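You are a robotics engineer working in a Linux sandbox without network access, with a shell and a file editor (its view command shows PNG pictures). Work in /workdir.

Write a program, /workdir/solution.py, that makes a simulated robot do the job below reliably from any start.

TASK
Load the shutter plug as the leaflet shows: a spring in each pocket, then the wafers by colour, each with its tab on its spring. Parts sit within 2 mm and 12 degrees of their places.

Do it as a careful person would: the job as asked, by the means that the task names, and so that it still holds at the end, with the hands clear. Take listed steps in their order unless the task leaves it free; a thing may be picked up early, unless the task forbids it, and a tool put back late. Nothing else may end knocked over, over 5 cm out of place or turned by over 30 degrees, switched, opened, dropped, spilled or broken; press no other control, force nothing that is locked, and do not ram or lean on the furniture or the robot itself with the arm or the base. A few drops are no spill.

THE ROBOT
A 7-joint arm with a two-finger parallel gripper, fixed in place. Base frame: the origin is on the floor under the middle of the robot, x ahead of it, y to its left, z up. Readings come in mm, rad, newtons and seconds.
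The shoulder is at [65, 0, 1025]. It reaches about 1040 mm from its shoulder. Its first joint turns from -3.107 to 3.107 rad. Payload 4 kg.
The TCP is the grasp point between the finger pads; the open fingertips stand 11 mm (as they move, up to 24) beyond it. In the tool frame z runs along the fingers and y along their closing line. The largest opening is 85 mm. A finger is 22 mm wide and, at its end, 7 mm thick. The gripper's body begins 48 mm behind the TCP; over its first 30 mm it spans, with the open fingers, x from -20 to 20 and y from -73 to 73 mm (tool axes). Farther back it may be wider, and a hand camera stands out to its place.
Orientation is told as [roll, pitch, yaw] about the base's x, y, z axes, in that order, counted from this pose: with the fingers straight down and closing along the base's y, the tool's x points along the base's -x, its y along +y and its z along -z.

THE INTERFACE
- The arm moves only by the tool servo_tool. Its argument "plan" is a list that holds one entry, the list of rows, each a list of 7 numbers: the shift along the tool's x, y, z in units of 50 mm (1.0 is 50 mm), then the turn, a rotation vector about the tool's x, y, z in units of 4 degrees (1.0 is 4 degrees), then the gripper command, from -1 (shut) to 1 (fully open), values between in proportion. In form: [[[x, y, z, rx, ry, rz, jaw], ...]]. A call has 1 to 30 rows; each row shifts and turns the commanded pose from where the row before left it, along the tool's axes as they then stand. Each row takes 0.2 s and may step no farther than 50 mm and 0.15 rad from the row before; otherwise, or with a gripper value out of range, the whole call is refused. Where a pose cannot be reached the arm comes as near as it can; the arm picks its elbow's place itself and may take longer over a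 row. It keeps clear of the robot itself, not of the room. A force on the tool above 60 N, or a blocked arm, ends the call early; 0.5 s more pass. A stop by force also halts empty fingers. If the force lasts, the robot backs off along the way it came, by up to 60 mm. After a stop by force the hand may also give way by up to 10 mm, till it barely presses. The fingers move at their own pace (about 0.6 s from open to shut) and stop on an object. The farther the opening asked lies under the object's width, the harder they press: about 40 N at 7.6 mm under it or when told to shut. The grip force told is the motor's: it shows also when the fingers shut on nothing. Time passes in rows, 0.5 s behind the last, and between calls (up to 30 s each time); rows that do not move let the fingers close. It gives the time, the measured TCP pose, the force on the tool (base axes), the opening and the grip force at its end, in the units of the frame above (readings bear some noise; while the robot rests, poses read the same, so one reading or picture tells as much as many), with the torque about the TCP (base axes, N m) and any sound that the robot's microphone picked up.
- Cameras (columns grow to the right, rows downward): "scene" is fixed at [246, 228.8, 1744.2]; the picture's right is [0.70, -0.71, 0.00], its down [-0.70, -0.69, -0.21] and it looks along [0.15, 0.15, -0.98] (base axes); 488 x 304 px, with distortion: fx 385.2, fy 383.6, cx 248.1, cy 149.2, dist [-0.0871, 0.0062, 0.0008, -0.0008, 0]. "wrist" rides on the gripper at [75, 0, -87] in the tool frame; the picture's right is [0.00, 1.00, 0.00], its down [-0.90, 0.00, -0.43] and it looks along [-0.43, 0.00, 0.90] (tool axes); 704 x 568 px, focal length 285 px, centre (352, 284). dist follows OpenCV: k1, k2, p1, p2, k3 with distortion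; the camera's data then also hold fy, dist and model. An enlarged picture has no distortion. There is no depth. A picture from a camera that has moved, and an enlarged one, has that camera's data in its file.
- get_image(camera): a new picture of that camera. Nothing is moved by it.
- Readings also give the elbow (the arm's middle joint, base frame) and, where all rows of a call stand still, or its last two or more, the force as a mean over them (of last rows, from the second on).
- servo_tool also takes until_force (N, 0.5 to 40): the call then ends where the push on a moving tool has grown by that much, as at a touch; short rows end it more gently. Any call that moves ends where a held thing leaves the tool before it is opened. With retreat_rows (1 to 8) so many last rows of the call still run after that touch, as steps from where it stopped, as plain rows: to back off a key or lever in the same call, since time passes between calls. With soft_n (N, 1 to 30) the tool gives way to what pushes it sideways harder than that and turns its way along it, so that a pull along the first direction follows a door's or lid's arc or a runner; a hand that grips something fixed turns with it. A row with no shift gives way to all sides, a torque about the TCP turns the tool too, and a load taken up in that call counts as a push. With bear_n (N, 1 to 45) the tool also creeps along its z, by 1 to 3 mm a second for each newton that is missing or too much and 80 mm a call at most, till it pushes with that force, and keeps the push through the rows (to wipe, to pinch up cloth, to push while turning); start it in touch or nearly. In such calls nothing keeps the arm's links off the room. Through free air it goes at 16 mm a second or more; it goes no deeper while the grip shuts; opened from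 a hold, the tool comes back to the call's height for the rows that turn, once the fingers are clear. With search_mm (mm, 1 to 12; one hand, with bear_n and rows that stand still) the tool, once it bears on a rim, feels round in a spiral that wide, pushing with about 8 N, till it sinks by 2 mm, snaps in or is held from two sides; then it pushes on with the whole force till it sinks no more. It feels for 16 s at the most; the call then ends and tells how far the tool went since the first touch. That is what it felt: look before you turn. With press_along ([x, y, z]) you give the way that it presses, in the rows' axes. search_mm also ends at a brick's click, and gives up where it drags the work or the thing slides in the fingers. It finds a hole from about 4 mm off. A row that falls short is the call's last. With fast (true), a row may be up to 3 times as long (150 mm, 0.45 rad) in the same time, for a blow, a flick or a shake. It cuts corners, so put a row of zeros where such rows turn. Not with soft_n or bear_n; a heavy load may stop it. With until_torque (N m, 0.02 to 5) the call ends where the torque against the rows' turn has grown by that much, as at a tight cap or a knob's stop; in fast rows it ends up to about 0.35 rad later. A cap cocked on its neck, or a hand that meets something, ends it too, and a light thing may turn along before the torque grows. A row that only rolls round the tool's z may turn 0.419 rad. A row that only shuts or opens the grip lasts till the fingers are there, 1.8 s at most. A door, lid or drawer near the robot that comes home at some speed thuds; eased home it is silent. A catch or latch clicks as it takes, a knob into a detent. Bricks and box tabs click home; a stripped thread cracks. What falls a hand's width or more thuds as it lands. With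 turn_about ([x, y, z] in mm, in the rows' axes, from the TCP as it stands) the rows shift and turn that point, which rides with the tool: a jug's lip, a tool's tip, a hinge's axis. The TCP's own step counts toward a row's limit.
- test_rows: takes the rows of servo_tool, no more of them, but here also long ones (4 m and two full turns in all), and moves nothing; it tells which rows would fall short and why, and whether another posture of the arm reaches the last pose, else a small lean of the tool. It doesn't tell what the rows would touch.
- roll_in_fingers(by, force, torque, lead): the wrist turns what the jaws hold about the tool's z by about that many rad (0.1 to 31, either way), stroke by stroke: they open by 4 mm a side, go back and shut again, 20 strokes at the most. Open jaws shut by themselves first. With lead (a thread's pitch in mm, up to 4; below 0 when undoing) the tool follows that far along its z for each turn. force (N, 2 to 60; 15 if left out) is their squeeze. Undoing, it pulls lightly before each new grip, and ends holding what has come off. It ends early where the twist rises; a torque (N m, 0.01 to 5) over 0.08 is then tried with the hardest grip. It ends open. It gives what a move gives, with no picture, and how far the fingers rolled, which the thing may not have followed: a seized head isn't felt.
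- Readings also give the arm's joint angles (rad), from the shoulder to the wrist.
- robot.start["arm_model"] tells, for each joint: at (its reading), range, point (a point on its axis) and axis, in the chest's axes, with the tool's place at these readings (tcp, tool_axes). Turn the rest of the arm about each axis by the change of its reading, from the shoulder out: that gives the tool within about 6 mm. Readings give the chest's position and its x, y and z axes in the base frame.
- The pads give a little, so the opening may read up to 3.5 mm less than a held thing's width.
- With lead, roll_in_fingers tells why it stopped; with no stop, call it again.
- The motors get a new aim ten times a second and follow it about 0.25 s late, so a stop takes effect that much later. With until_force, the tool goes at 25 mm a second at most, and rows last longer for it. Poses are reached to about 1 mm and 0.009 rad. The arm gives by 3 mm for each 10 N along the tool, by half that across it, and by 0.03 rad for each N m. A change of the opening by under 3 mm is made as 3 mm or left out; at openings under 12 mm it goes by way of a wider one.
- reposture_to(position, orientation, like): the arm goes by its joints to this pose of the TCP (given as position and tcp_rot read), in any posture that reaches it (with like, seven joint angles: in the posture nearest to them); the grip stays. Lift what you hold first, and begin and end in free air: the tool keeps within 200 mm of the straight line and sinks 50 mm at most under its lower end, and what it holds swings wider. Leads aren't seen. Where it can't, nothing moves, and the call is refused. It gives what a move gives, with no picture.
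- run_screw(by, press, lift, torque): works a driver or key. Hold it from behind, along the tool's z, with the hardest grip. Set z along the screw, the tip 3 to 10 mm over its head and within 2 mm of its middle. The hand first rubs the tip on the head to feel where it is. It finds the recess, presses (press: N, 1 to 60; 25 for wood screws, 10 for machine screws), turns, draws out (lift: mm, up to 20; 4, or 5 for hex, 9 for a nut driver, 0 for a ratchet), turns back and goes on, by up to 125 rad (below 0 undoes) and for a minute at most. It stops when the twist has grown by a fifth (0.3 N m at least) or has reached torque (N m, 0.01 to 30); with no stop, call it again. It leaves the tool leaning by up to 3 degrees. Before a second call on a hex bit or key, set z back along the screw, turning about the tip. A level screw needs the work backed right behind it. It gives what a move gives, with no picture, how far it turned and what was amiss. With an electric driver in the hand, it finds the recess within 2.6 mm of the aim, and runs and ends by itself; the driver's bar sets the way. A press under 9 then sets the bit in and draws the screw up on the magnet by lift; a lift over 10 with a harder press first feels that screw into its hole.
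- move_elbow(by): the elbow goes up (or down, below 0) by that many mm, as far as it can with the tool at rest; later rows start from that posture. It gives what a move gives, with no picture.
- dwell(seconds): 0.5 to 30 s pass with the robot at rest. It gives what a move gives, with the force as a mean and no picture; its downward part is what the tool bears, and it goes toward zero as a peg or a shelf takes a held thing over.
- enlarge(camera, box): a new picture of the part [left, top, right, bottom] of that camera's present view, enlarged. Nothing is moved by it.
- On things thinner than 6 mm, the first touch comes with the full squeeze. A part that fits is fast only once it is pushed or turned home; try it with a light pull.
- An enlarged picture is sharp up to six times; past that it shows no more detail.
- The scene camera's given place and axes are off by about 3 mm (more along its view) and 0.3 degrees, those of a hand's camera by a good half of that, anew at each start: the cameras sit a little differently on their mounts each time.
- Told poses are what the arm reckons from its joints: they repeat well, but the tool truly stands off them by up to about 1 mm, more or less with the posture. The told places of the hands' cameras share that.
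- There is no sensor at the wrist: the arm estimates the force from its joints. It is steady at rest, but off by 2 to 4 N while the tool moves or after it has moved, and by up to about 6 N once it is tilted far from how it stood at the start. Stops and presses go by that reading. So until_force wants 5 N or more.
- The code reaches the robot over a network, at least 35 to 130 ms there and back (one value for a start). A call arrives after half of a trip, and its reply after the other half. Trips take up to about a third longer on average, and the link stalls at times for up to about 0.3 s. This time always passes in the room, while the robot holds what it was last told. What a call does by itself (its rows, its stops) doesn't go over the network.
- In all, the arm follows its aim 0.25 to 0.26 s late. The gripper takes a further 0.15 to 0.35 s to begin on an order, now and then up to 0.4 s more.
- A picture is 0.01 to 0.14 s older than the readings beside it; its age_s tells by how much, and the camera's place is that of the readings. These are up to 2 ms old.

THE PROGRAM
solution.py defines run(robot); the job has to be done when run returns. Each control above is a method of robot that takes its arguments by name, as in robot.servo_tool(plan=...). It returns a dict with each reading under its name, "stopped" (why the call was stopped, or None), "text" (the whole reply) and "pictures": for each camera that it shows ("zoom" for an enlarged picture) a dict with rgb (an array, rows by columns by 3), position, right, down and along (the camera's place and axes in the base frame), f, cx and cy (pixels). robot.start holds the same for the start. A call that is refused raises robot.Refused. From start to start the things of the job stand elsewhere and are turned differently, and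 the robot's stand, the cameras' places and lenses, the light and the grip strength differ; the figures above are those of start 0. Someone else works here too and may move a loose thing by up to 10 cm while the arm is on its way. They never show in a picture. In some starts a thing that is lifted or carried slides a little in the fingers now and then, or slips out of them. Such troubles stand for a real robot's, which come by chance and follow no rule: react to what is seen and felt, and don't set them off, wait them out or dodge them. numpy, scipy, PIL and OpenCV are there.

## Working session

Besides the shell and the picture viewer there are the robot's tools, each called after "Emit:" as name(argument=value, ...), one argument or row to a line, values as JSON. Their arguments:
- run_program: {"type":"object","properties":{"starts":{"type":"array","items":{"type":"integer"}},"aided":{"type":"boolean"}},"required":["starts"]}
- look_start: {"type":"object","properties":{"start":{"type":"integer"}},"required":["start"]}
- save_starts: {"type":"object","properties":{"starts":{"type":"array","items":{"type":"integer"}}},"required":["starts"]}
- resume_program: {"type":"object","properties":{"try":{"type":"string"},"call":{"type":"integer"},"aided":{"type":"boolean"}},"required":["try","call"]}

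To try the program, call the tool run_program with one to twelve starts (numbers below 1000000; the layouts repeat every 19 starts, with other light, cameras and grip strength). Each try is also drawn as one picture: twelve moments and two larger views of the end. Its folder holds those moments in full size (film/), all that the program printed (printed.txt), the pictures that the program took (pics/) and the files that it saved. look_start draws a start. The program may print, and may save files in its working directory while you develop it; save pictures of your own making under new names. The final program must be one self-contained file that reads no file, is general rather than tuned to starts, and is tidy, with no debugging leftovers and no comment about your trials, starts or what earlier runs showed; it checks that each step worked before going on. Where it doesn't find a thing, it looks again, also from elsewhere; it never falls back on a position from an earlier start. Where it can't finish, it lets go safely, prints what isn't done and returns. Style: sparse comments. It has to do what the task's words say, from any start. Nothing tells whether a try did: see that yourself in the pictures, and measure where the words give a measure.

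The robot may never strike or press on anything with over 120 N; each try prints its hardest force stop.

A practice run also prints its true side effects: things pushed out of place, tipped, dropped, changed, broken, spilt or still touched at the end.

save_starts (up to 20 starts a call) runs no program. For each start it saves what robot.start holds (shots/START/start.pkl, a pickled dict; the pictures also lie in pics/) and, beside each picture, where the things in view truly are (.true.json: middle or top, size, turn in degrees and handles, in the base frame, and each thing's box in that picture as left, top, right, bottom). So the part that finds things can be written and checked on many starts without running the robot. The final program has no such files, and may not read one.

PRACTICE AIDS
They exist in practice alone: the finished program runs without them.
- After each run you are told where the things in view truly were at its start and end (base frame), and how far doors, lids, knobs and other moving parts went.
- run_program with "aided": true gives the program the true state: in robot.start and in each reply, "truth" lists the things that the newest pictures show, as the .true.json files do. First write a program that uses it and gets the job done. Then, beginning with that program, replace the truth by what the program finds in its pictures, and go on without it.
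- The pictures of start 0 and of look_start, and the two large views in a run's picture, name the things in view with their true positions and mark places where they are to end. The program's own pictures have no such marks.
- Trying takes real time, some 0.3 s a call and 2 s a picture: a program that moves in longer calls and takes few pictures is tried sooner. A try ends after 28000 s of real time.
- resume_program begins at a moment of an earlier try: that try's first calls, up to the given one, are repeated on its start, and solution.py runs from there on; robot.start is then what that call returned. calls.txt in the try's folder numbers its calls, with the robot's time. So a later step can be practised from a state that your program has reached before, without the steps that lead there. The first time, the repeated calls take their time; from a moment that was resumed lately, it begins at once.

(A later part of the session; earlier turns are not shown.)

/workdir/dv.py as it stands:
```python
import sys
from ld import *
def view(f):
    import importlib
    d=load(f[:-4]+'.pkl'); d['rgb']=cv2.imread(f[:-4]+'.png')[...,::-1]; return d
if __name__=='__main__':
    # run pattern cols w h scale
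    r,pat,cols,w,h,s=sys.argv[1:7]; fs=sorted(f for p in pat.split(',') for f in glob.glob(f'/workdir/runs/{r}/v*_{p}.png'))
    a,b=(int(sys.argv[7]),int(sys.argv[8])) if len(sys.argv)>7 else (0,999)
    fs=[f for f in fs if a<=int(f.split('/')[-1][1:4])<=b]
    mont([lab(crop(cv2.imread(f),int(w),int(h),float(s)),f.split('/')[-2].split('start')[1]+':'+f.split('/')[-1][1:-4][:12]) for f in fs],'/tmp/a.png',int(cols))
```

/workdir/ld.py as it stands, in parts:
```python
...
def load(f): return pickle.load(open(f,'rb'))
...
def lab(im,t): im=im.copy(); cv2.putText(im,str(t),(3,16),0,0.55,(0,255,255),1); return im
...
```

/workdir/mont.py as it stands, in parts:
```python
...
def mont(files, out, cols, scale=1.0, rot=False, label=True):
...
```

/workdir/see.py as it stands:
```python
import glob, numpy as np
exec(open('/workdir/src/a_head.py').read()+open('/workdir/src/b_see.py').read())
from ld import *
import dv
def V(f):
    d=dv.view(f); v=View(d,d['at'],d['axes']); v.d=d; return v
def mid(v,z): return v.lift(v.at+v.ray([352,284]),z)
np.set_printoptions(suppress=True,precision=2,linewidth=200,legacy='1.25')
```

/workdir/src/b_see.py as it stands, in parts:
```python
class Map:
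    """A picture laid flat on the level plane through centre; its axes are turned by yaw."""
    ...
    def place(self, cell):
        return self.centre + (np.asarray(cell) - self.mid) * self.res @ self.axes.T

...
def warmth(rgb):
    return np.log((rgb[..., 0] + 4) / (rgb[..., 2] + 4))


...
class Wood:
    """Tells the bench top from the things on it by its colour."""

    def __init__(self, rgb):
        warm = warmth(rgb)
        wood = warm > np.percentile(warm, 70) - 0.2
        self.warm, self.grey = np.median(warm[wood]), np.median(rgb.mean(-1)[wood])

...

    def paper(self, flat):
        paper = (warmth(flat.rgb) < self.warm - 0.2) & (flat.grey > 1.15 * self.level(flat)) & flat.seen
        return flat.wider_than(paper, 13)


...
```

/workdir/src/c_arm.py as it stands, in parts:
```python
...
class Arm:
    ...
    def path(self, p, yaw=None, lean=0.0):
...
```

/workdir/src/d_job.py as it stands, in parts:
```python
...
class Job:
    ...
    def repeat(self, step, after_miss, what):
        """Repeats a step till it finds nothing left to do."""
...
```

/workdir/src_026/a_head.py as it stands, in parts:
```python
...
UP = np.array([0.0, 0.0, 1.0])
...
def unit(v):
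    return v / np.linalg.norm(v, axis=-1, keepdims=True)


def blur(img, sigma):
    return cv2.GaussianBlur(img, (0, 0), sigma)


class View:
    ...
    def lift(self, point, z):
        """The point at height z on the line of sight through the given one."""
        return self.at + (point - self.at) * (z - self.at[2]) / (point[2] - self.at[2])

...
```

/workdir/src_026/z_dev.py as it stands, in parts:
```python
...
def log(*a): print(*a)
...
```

View /tmp/a.png

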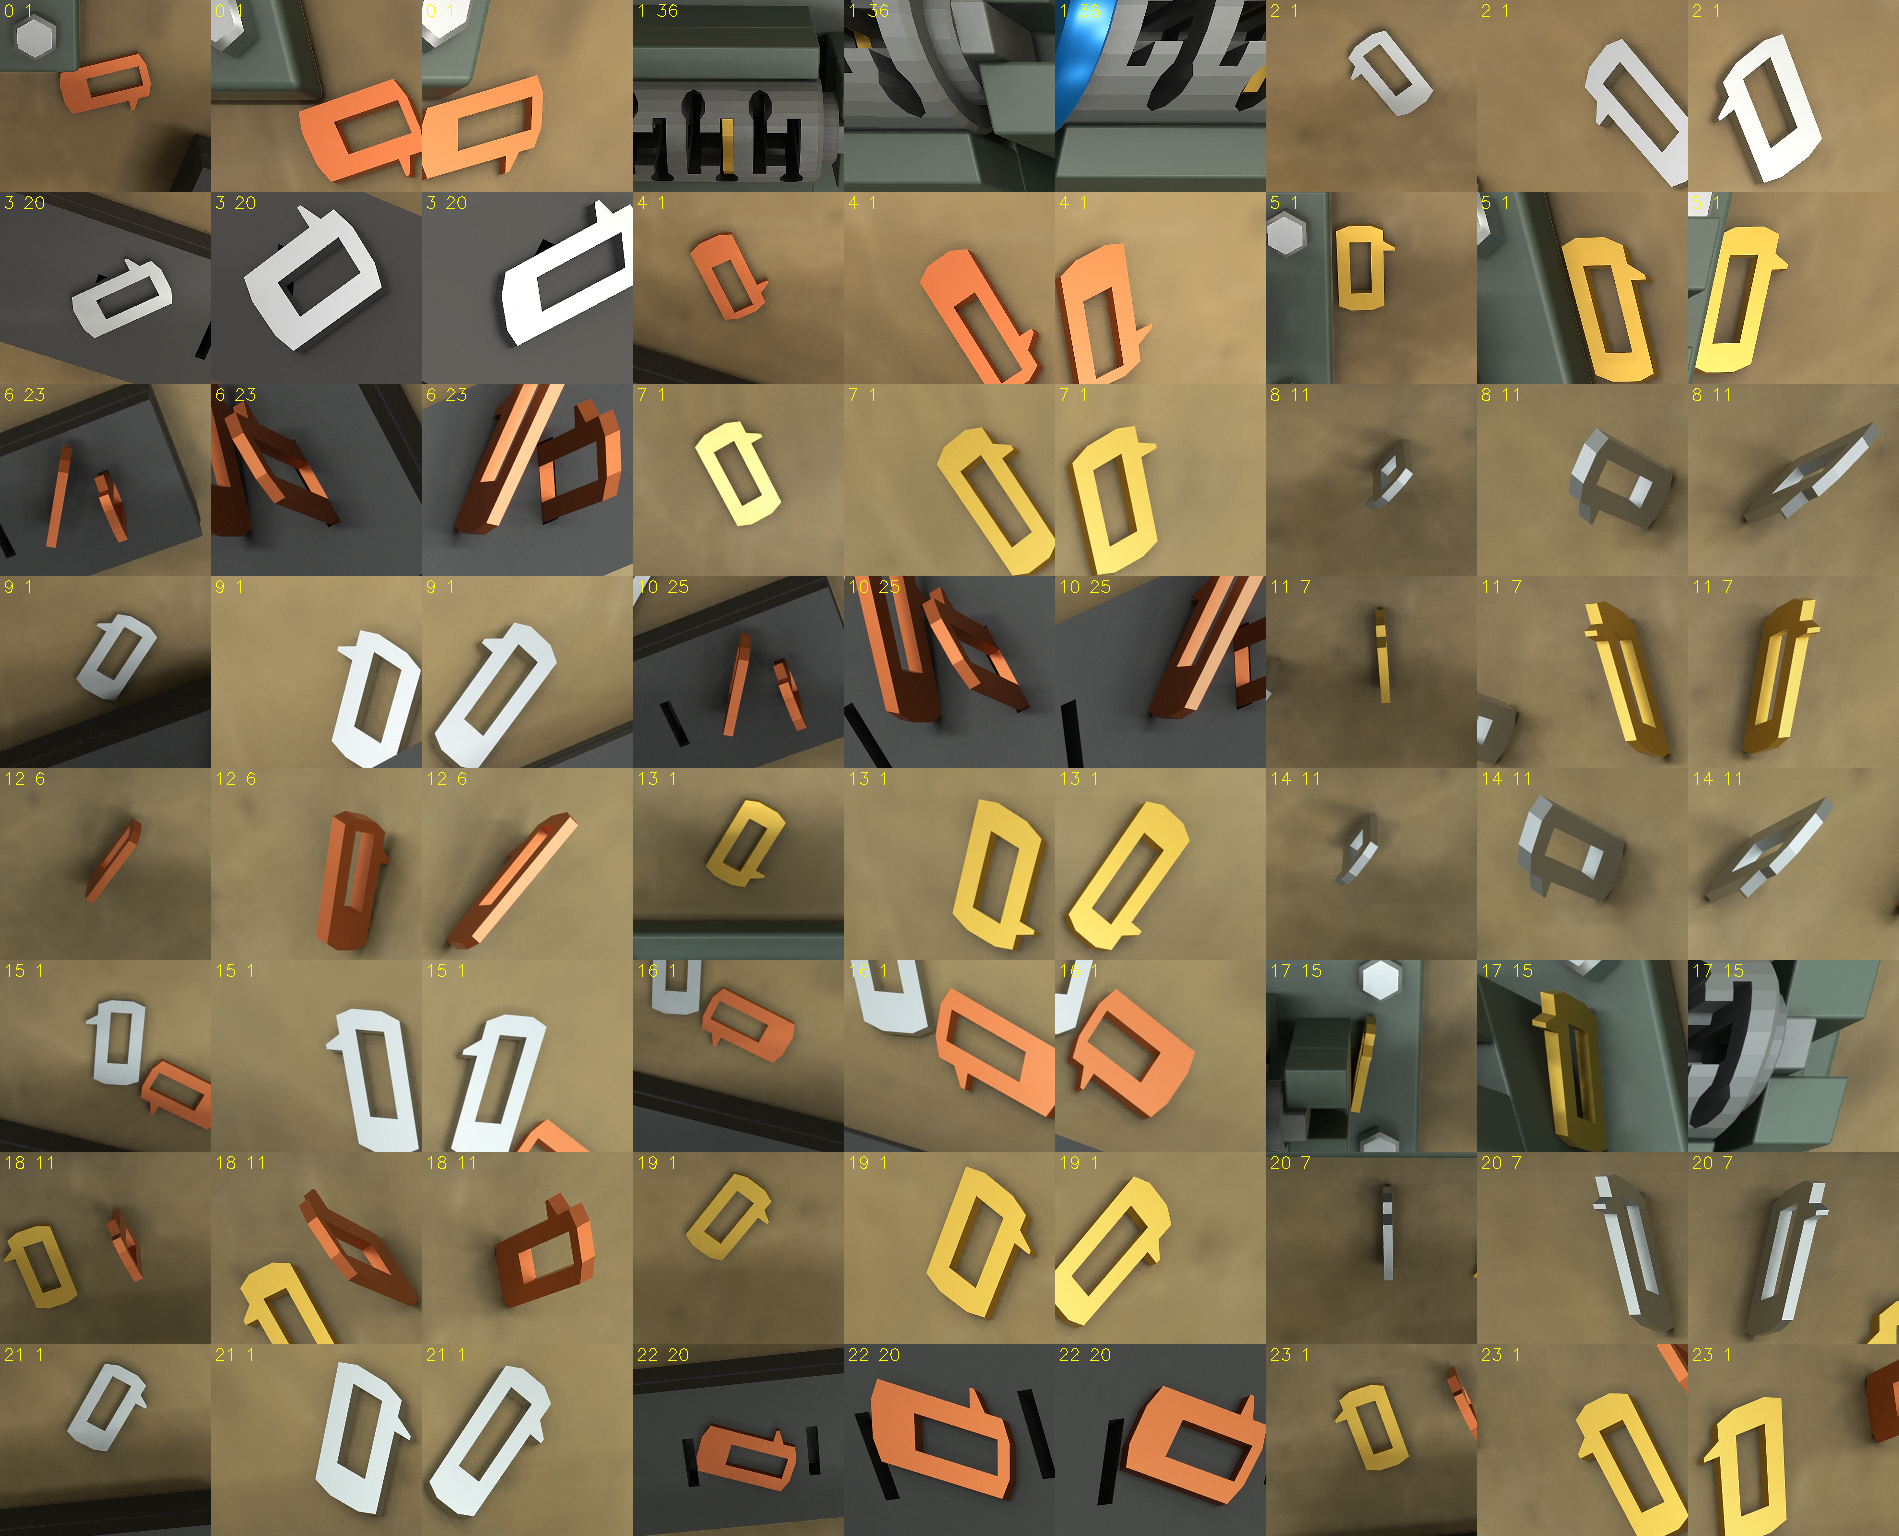

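```bash
cd /workdir && cat >> src/b_see.py <<'E'


def wafer_surface():
    """(points, normals scaled by area) of a wafer: x toward the tab, y toward the top, z across its faces."""
    rim = np.array([(2.6, -11), (5.7, -9.8), (5.7, 4.6), (8.5, 4.6), (8.5, 5.4), (5.7, 7.2), (5.7, 9.8), (2.6, 11),
                    (-2.6, 11), (-5.7, 9.8), (-5.7, -9.8), (-2.6, -11)], np.float32)
    window = np.array([(2.55, -5.2), (-2.55, -5.2), (-2.55, 8), (2.55, 8)], np.float32)
    rows = [(x, y, z, 0, 0, 2.4 * z) for x in (-4.9, -3.35, -1.3, 1.3, 3.35, 4.9) for y in np.linspace(-10, 10, 14)
            for z in (-1, 1) if abs(x) > 2 or not -5.2 < y < 8]
    rows += [(x, y, z, 0, 0, 3 * z) for x, y in ((6.4, 5.2), (6.4, 6.2), (7.6, 5.2)) for z in (-1, 1)]
    for loop in (rim, window):
        for a, b in zip(loop, np.roll(loop, -1, axis=0)):
            count = int(np.ceil(np.linalg.norm(b - a) / 2))
            area = 2 * (b - a)[::-1] * [1, -1] / count
            rows += [(*(a + (b - a) * (k + 0.5) / count), 0, *area, 0) for k in range(count)]
    rows = np.array(rows, np.float32)
    return rows[:, :3], rows[:, 3:]


WAFER, WAFER_NORMALS = wafer_surface()


def metal_map(flat):
    """From 0 to 1, how much each cell differs in tint from what lies round it, or outshines it."""
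    rgb = blur(flat.rgb, 0.7)
    change = np.log((rgb + 15) / (cv2.medianBlur(rgb.astype(np.uint8), int(32 / flat.res) | 1) + 15.0))
    tint = np.linalg.norm(change - change.mean(2, keepdims=True), axis=2)
    return (np.maximum(tint / 0.11, change.max(2) / 0.3) - 0.5).clip(0, 1).astype(np.float32) * flat.seen


class Outlines:
    """The outlines of small metal things in several views of a place."""

    def __init__(self, views, near):
        self.views, self.near = views, near
        self.flats = [Map(view, near, 0, 60, 0.25) for view in views]
        self.masks = [metal_map(flat) for flat in self.flats]

    def read(self, points, images):
        """What each view's image shows at these points."""
        for view, flat, img in zip(self.views, self.flats, images):
            at = view.at.astype(np.float32)
            scale = np.float32(self.near[2] - at[2]) / (points[..., 2] - at[2])
            u, v = ((at[k] + (points[..., k] - at[k]) * scale - self.near[k]) / flat.res + flat.mid[k] for k in (0, 1))
            yield cv2.remap(img, u.astype(np.float32), v.astype(np.float32), cv2.INTER_LINEAR)

    def hull(self, bench):
        """The points of space that show as metal in all views."""
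        grid = np.moveaxis(np.mgrid[-36:37, -36:37, 1:62], 0, -1).reshape(73 * 73, -1, 3) + [*self.near[:2], bench]
        return grid[np.min(list(self.read(grid, self.masks)), axis=0) > 0.5]

    def cover(self, middles, turns, masks):
        """For each view and pose of a wafer: the area that it covers, and how much of that is metal."""
        points = WAFER @ turns.transpose(0, 2, 1).astype(np.float32) + middles[:, None].astype(np.float32)
        areas = [((unit(view.at - middles)[:, None] @ turns)[:, 0] @ WAFER_NORMALS.T).clip(0) for view in self.views]
        return np.sum(areas, axis=2), np.sum(np.multiply(areas, list(self.read(points, masks))), axis=2)

    def fit(self, seeds):
        """(middle, axes, share of its outline that is metal) of the wafer that fits best near the seeds."""
        rng = np.random.default_rng(0)
        middles, turns = rng.choice(seeds, 600), Rot.random(600, random_state=0)
        flips = Rot.from_rotvec(np.vstack([np.zeros((9, 3)), np.pi * np.eye(3)]))
        for step in np.geomspace(2.5, 0.08, 16):
            masks = [blur(mask, 1 + 1.5 * step) for mask in self.masks]
            count, scores = len(middles), -np.inf * np.ones(len(middles))
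            for _ in range(2400 // count if count > 300 else 12):
                size = step * rng.uniform(0, 1.5, (count, 1))
                moved = middles + size * rng.normal(size=(count, 3))
                turned_ = Rot.from_rotvec(0.15 * size * rng.normal(size=(count, 3))) * turns * flips[rng.integers(12, size=count)]
                area, metal = self.cover(moved, turned_.as_matrix(), masks)
                score = (metal - 0.4 * area).sum(0)
                better = score > scores
                middles[better], turns[better], scores[better] = moved[better], turned_[better], score[better]
            keep = np.argsort(-scores)[:max(count * 2 // 3, 30)]
            middles, turns = middles[keep], turns[keep]
        area, metal = self.cover(middles[:1], turns[:1].as_matrix(), self.masks)
        return middles[0], turns[0].as_matrix(), (metal / area)[:, 0]
E
cat > /tmp/t.py <<'E'
from see import *
import pickle,time,sys
cases=pickle.load(open('/tmp/cases.pkl','rb'))
ims=[]
sel=[int(x) for x in os.environ.get('SEL','').split()] or range(len(cases))
for i in sel:
    s,st,t,fs=cases[i]
    vs=[V(f) for f in fs]; c=np.array(t['centre']); near=np.array([c[0]+2,c[1]-1,755.])
    t0=time.time(); o=Outlines(vs,near); h=o.hull(st['bench']); seeds=h[np.linalg.norm((h-near)[:,:2],axis=1)<10]
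    if len(seeds)<10: print(i,'no seeds',t['name'],c); m=None
    else:
        m,R,sh=o.fit(seeds)
        print(i,t['name'][:6],'z',c[2]-740,'tilt',t['tilt'],'| err',m-c,'axes z',R[2],'tilt',round(np.degrees(np.arccos(R[2,1]))),'share',sh,len(seeds),round(time.time()-t0,1))
    for v,fl,mk in zip(vs,o.flats,o.masks):
        im=np.repeat((mk*200).astype(np.uint8)[...,None],3,2).copy()
        if m is not None:
            P=WAFER@R.T+m
            for p in P:
                q=v.lift(p,755.); u=((q-near)[:2]/0.25+240).astype(int); im[u[1],u[0]]=(0,0,255)
        ims.append(lab(im[140:340,140:340][::-1],i))
mont(ims[:108],'/tmp/a.png',9)
E
python3 -c "import os;exec(open('/tmp/t.py').read())"
```

```text
0 copper z 1.0 tilt 90 | err [0.87 1.12 0.34] axes z [0.01 0.03 1.  ] tilt 88 share [0.96 0.97 0.94] 784 0.6
1 brass  z 36.0 tilt 0 | err [-16.59  16.89  -0.12] axes z [-0.77 -0.    0.64] tilt 90 share [0.9  0.   0.96] 69 0.5
2 steel  z 1.0 tilt 90 | err [1.49 0.25 1.15] axes z [-0.05 -0.02 -1.  ] tilt 91 share [0.98 0.88 0.93] 837 0.5
3 steel  z 20.0 tilt 90 | err [-0.3  -0.97  0.99] axes z [-0.08 -0.07 -0.99] tilt 94 share [0.86 0.87 0.88] 722 0.5
4 copper z 1.0 tilt 90 | err [-1.41  0.07  0.67] axes z [-0.08 -0.01 -1.  ] tilt 91 share [0.97 0.96 0.94] 789 0.5
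5 brass  z 1.0 tilt 90 | err [-1.41  0.83  0.6 ] axes z [ 0.01 -0.04  1.  ] tilt 92 share [0.97 0.97 0.89] 721 0.5
6 copper z 23.0 tilt 0 | err [-5.2   8.45  4.16] axes z [-1.    0.    0.09] tilt 90 share [0.94 0.95 0.98] 970 0.5
7 brass  z 1.0 tilt 90 | err [-0.02 -0.17  1.13] axes z [ 0.06 -0.02  1.  ] tilt 91 share [0.9  0.97 0.96] 703 0.5
8 steel  z 11.0 tilt 0 | err [ 2.48 -0.09  1.22] axes z [ 0.  1. -0.] tilt 0 share [0.54 0.54 0.59] 146 0.5
9 steel  z 1.0 tilt 90 | err [ 0.62 -1.49  1.28] axes z [-0.02  0.01 -1.  ] tilt 89 share [0.98 0.95 0.91] 785 0.5
10 copper z 25.0 tilt 79 | err [ 0.48 -1.15  2.72] axes z [-0.99  0.15 -0.  ] tilt 81 share [0.99 0.98 0.99] 1276 0.5
11 brass  z 7.0 tilt 90 | err [ 0.1  -0.18 -0.13] axes z [ 1.   -0.02 -0.03] tilt 91 share [1.   0.99 0.97] 580 0.5
12 copper z 6.0 tilt 79 | err [-0.17  0.92  2.13] axes z [-0.97  0.22 -0.01] tilt 77 share [0.99 0.99 0.97] 910 0.5
13 brass  z 1.0 tilt 90 | err [-0.13  1.86  1.27] axes z [ 0.04 -0.   -1.  ] tilt 90 share [0.98 0.98 0.96] 860 0.5
14 steel  z 11.0 tilt 0 | err [0.77 0.99 1.18] axes z [ 0.06  1.   -0.02] tilt 3 share [0.69 0.63 0.58] 225 0.5
15 steel  z 1.0 tilt 90 | err [ 0.66 -0.28  1.32] axes z [ 0.05 -0.   -1.  ] tilt 90 share [0.98 0.97 0.97] 790 0.5
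16 copper z 1.0 tilt 90 | err [1.85 0.75 0.7 ] axes z [-0.06  0.04 -1.  ] tilt 88 share [0.97 0.96 0.98] 876 0.5
17 brass  z 15.0 tilt 90 | err [11.61  3.07 -2.16] axes z [0.32 0.22 0.92] tilt 77 share [0.72 0.58 0.62] 785 0.5
18 copper z 11.0 tilt 0 | err [ 0.24 -1.11  0.71] axes z [-0.01  1.   -0.  ] tilt 1 share [0.98 1.   0.96] 786 0.5
19 brass  z 1.0 tilt 90 | err [-0.03  2.01  1.3 ] axes z [-0.13  0.03  0.99] tilt 88 share [0.96 0.94 0.93] 778 0.5
20 steel  z 7.0 tilt 90 | err [ 0.68 -0.2   0.47] axes z [ 1.    0.01 -0.01] tilt 89 share [0.95 0.74 0.61] 240 0.5
21 steel  z 1.0 tilt 90 | err [0.15 0.97 1.83] axes z [-0.07 -0.06  1.  ] tilt 93 share [0.97 0.94 0.95] 792 0.5
22 copper z 20.0 tilt 90 | err [-0.61 -0.43  0.85] axes z [ 0.01  0.01 -1.  ] tilt 89 share [0.96 0.97 0.98] 1385 0.5
23 brass  z 1.0 tilt 90 | err [ 1.65 -0.72  1.04] axes z [-0.   -0.01 -1.  ] tilt 91 share [0.96 0.96 0.98] 834 0.5
24 copper z 6.0 tilt 79 | err [0.12 0.27 1.6 ] axes z [-0.99  0.17 -0.02] tilt 80 share [0.97 1.   0.9 ] 654 0.5
25 brass  z 1.0 tilt 90 | err [-1.16  1.08  0.69] axes z [-0.01  0.01 -1.  ] tilt 90 share [0.94 0.96 0.99] 730 0.5
26 steel  z 7.0 tilt 90 | err [ -7.09 -14.33  -0.57] axes z [-0.91  0.12  0.4 ] tilt 83 share [0.89 0.58 0.76] 341 0.5
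27 steel  z 1.0 tilt 90 | err [ 0.01 -0.14  1.62] axes z [-0.11 -0.03  0.99] tilt 92 share [0.98 0.97 0.96] 821 0.5
28 copper z 20.0 tilt 90 | err [0.47 1.46 0.55] axes z [-0.03  0.02  1.  ] tilt 89 share [0.97 0.99 0.99] 1533 0.5
29 brass  z 1.0 tilt 90 | err [1.54 1.71 0.47] axes z [ 0.01  0.01 -1.  ] tilt 89 share [0.96 0.94 0.88] 657 0.5
30 copper z 11.0 tilt 0 | err [-0.4  -1.61  0.37] axes z [0.   1.   0.01] tilt 1 share [1.   0.96 0.98] 903 0.5
31 brass  z 1.0 tilt 90 | err [-1.42 -1.2   0.54] axes z [-0.01 -0.01  1.  ] tilt 90 share [0.98 0.97 0.98] 907 0.5
32 steel  z 20.0 tilt 90 | err [-1.62 -0.25  1.31] axes z [-0.15 -0.05  0.99] tilt 93 share [0.92 0.89 0.86] 837 0.5
33 copper z 20.0 tilt 90 | err [-0.3  -1.35  0.66] axes z [0.01 0.01 1.  ] tilt 89 share [0.98 0.97 0.92] 1923 0.5
34 brass  z 5.0 tilt 106 | err [-0.12  1.34 -0.71] axes z [-0.28 -0.11  0.95] tilt 96 share [0.98 0.99 0.94] 1656 0.5
35 copper z 11.0 tilt 0 | err [-1.8  -0.1   1.07] axes z [ 0.01  1.   -0.01] tilt 1 share [0.96 0.99 0.99] 926 0.5
36 brass  z 1.0 tilt 90 | err [-1.31 -0.16  0.68] axes z [-0.03  0.01  1.  ] tilt 90 share [0.95 0.97 0.96] 935 0.5
37 steel  z 1.0 tilt 90 | err [ 0.95 -0.54  1.55] axes z [-0.08  0.09 -0.99] tilt 85 share [0.96 0.94 0.9 ] 1367 0.5
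38 copper z 20.0 tilt 90 | err [-0.16 -1.5   0.69] axes z [ 0.03 -0.01  1.  ] tilt 91 share [0.98 0.98 0.98] 1896 0.5
39 brass  z 1.0 tilt 90 | err [1.49 0.32 1.21] axes z [-0.06  0.    1.  ] tilt 90 share [0.98 0.98 0.98] 1089 0.5
40 copper z 6.0 tilt 79 | err [-0.27  0.6   2.07] axes z [-0.99  0.15  0.03] tilt 81 share [0.99 0.99 0.99] 731 0.5
41 brass  z 1.0 tilt 90 | err [-1.37  0.38  0.93] axes z [-0.03 -0.03 -1.  ] tilt 92 share [0.94 0.96 0.98] 934 0.5
42 steel  z 7.0 tilt 90 | err [12.72  7.43 -0.81] axes z [-1.    0.01  0.  ] tilt 90 share [0.59 0.91 0.94] 533 0.5
43 steel  z 20.0 tilt 90 | err [-1.86  0.89  1.03] axes z [-0.03 -0.01 -1.  ] tilt 91 share [0.95 0.89 0.93] 1437 0.5
44 copper z 30.0 tilt 0 | err [-0.91 -0.35  0.66] axes z [-0.03  1.    0.01] tilt 2 share [0.98 1.   0.98] 905 0.5
45 brass  z 7.0 tilt 90 | err [ 0.12  0.65 -0.62] axes z [1.   0.01 0.03] tilt 90 share [0.96 0.99 0.97] 595 0.5
```

```bash
cd /workdir && SEL="8 14 17 20 26 42" python3 -c "
import os;exec(open('/tmp/t.py').read())
ims2=[]
for i in sel:
    for f in cases[i][3]:
        c=np.array(cases[i][2]['centre']); fl=Map(V(f),[c[0]+2,c[1]-1,755.],0,25,0.25); ims2.append(fl.rgb[:200,:200][::-1,:,::-1].astype(np.uint8).copy())
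mont([x for k in range(0,18,9) for x in ims[k:k+9]+ims2[k:k+9]],'/tmp/a.png',9)
" >/dev/null
```

```text
(no output)
```

View /tmp/a.png

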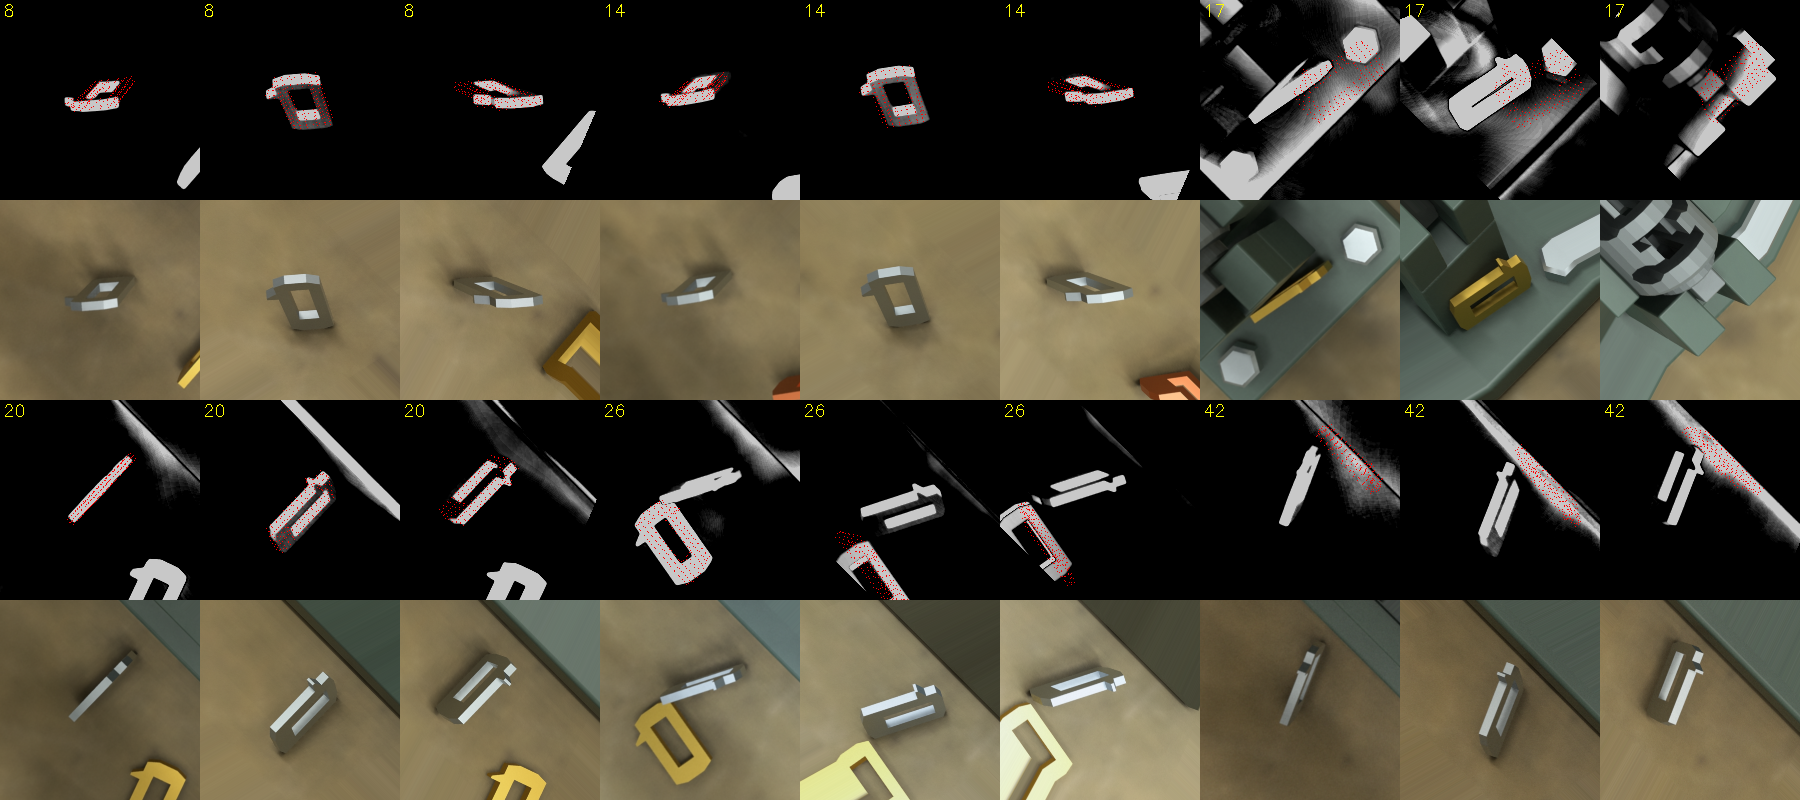

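```bash
cd /workdir && python3 - <<'E'
s=open('src/b_see.py').read()
a=s.index("def metal_map(flat):"); b=s.index("    def read(self, points, images):")
s=s[:a]+'''class Outlines:
    """The outlines of small metal things in several views of a place."""

    def __init__(self, views, near, wood):
        self.views, self.near = views, near
        self.flats = [Map(view, near, 0, 60, 0.25) for view in views]
        self.masks = [wood.metal(flat) for flat in self.flats]

'''+s[b:]
s=s.replace('''    def paper(self, flat):
''','''    def metal(self, flat):
        """From 0 to 1, how much each cell looks like copper, brass or lit steel."""
        rgb, level = blur(flat.rgb, 0.7), self.level(flat)
        grey, warm = rgb.mean(2), warmth(rgb) - self.warm
        around = np.maximum(cv2.medianBlur(grey.astype(np.uint8), int(32 / flat.res) | 1), level)
        green = np.log((rgb[..., 1] + 4) / (rgb[..., 0] + 4) * self.neutral[0] / self.neutral[1])
        steel = np.minimum.reduce([(-warm - 0.15) / 0.15, (grey / level - 0.8) / 0.2, (0.1 - green) / 0.04])
        bright = np.minimum((grey / around - 1.25) / 0.2, (0.2 - green) / 0.04)
        return np.maximum.reduce([(warm - 0.2) / 0.15, steel, bright]).clip(0, 1).astype(np.float32) * flat.seen

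    def paper(self, flat):
''')
s=s.replace('''    def __init__(self, rgb):
        warm = warmth(rgb)
''','''    def __init__(self, rgb, neutral):
        self.neutral, warm = neutral, warmth(rgb)
''')
s=s.replace('''        areas = [((unit(view.at - middles)[:, None] @ turns)[:, 0] @ WAFER_NORMALS.T).clip(0) for view in self.views]
''','''        lit = 0.4 + 0.6 * (turns[:, 2] @ unit(WAFER_NORMALS).T).clip(0)
        areas = [lit * ((unit(view.at - middles)[:, None] @ turns)[:, 0] @ WAFER_NORMALS.T).clip(0)
                 for view in self.views]
''')
open('src/b_see.py','w').write(s)
t=open('/tmp/t.py').read()
t=t.replace("o=Outlines(vs,near)","o=Outlines(vs,near,wd(st,fs))").replace("ims=[]\n","""ims=[]
def wd(st,fs):
    pv=V(sorted(glob.glob(os.path.dirname(fs[0])+'/v*_plug.png'))[-1])
    n=np.median(Map(pv,st['plug']+9*UP,st['yaw'],(20,9),0.3).rgb.reshape(-1,3),axis=0)
    w=Wood.__new__(Wood); w.warm,w.grey,w.neutral=st['warm'],st['grey'],n; return w
""",1).replace("print(i,t['name'][:6],'z',c[2]-740,'tilt',t['tilt'],'| err',m-c,'axes z',R[2],'tilt',round(np.degrees(np.arccos(R[2,1]))),'share',sh,len(seeds),round(time.time()-t0,1))",
"print(i,t['name'][:6],int(c[2]-740),t['tilt'],'|',(m+1.4*R[:,0]-c).round(1),R[2],sh.round(1),len(seeds))")
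open('/tmp/t.py','w').write(t)
E
python3 -c "import os;exec(open('/tmp/t.py').read())"
```

```text
0 copper 1 90 | [ 0.4  0.  -0.7] [0.05 0.   1.  ] [0.9 1.  0.9] 612
1 brass  36 0 | [ 6.3  0.8 -1.1] [-0.17  0.4   0.9 ] [0.5 0.5 0.8] 572
2 steel  1 90 | [0.1 0.4 0.3] [-0.03  0.02 -1.  ] [1.  0.9 0.9] 750
3 steel  20 90 | [0.1 0.5 0.3] [ 0.03  0.03 -1.  ] [0.9 0.9 0.9] 730
4 copper 1 90 | [-0.  -0.4 -0.1] [ 0.04 -0.03 -1.  ] [1.  0.9 0.8] 677
5 brass  1 90 | [-0.5 -0.3  0.1] [-0.12 -0.02  0.99] [0.9 0.9 0.8] 538
6 copper 23 0 | [-3.7  2.8  4.5] [-0.05  0.18 -0.98] [0.3 0.8 0.7] 413
7 brass  1 90 | [ 1.1 -0.5  0.5] [0.07 0.01 1.  ] [0.9 1.  0.8] 611
8 steel  11 0 | [ 0.4 -0.4  1.4] [ 0.12  0.99 -0.01] [0.6 0.4 0.5] 74
9 steel  1 90 | [ 0.5 -0.   1. ] [-0.1   0.03 -0.99] [0.9 0.8 0.9] 627
10 copper 25 79 | [ 0.1 -1.2  0.5] [-0.99  0.16  0.05] [1. 1. 1.] 808
11 brass  7 90 | [ 0.2 -0.1  0.8] [ 1.   -0.02 -0.03] [1. 1. 1.] 500
12 copper 6 79 | [0.2 1.1 0.6] [-0.98  0.18  0.02] [1. 1. 1.] 814
13 brass  1 90 | [0.3 0.7 1. ] [ 0.04 -0.02 -1.  ] [1. 1. 1.] 797
14 steel  11 0 | [-1.4 -0.5  4.6] [ 0.85  0.48 -0.22] [0.7 0.2 0.8] 95
15 steel  1 90 | [-0.3  0.7  0.8] [ 0.08 -0.   -1.  ] [1.  0.9 0.9] 678
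16 copper 1 90 | [0.5 0.3 0.2] [ 0.05 -0.   -1.  ] [1. 1. 1.] 822
17 brass  15 90 | [-0.3  1.2 -1.8] [-0.99 -0.08 -0.07] [1.  1.  0.7] 459
18 copper 11 0 | [0.8 0.1 1. ] [ 0.  1. -0.] [0.9 1.  1. ] 727
19 brass  1 90 | [-0.   0.8  0.8] [-0.02  0.    1.  ] [1.  0.9 0.9] 731
20 steel  7 90 | [ 0.4 -0.5  1.5] [1.   0.03 0.01] [0.8 0.7 0.7] 152
21 steel  1 90 | [ 0.5 -0.2  1. ] [-0.06  0.    1.  ] [1.  0.9 0.9] 675
22 copper 20 90 | [0.6 0.4 0.2] [-0.08  0.01 -1.  ] [0.9 0.9 1. ] 1006
23 brass  1 90 | [ 0.5 -0.2  0.7] [ 0.01 -0.02 -1.  ] [1.  0.9 1. ] 758
24 copper 6 79 | [0.3 0.2 0.1] [-0.98  0.19  0.04] [1.  1.  0.9] 478
25 brass  1 90 | [ 0.   1.1 -0.5] [ 0.04 -0.02 -1.  ] [0.9 0.9 0.7] 529
26 steel  7 90 | [ -7.7 -15.3  -0.5] [ 0.84  0.12 -0.53] [0.9 0.6 0.6] 219
27 steel  1 90 | [0.9 0.8 0.8] [-0.01 -0.02  1.  ] [0.9 0.9 0.9] 728
28 copper 20 90 | [1.2 0.3 0.2] [-0.06  0.01  1.  ] [0.9 0.9 0.5] 638
29 brass  1 90 | [0.5 1.  0. ] [ 0.06 -0.03 -1.  ] [0.9 0.9 0.9] 524
30 copper 11 0 | [-0.3 -0.2  0.3] [-0.01  1.   -0.01] [1. 1. 1.] 836
31 brass  1 90 | [-0.1 -0.5 -0.2] [ 0.02 -0.01  1.  ] [1.  1.  0.9] 668
32 steel  20 90 | [-0.4  0.1  0.8] [-0.01 -0.01  1.  ] [1.  0.9 0.9] 876
33 copper 20 90 | [ 0.4 -0.1  0.2] [ 0.01 -0.01  1.  ] [0.9 1.  0.9] 1227
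34 brass  5 106 | [ 0.1  0.  -1. ] [-0.21 -0.19  0.96] [0.9 1.  0.9] 1197
35 copper 11 0 | [-0.2  0.3  0.3] [0.01 1.   0.01] [1. 1. 1.] 882
36 brass  1 90 | [ 0.3 -0.3  0. ] [-0.07  0.04  1.  ] [1.  0.9 0.9] 875
37 steel  1 90 | [0.2 0.7 1.3] [-0.02  0.03 -1.  ] [1.  0.9 0.9] 868
38 copper 20 90 | [ 0.5 -0.3  0.4] [-0.02 -0.01  1.  ] [0.9 1.  1. ] 1255
39 brass  1 90 | [ 0.  -0.1  1. ] [ 0.05 -0.01  1.  ] [1. 1. 1.] 939
40 copper 6 79 | [-0.1  0.7  0.5] [-0.98  0.18  0.03] [1. 1. 1.] 655
41 brass  1 90 | [0.1 0.7 0.5] [-0.03 -0.01 -1.  ] [0.9 1.  1. ] 853
42 steel  7 90 | [-0.   0.8  1.2] [ 1.    0.06 -0.01] [0.8 0.7 0.7] 218
43 steel  20 90 | [-0.4  1.   0.9] [ 0.01 -0.06 -1.  ] [0.9 0.9 0.9] 944
44 copper 30 0 | [-0.3  0.9  0.4] [-0.    1.    0.01] [1. 1. 1.] 600
45 brass  7 90 | [0.3 0.8 0.5] [1.   0.02 0.02] [1. 1. 1.] 528
```

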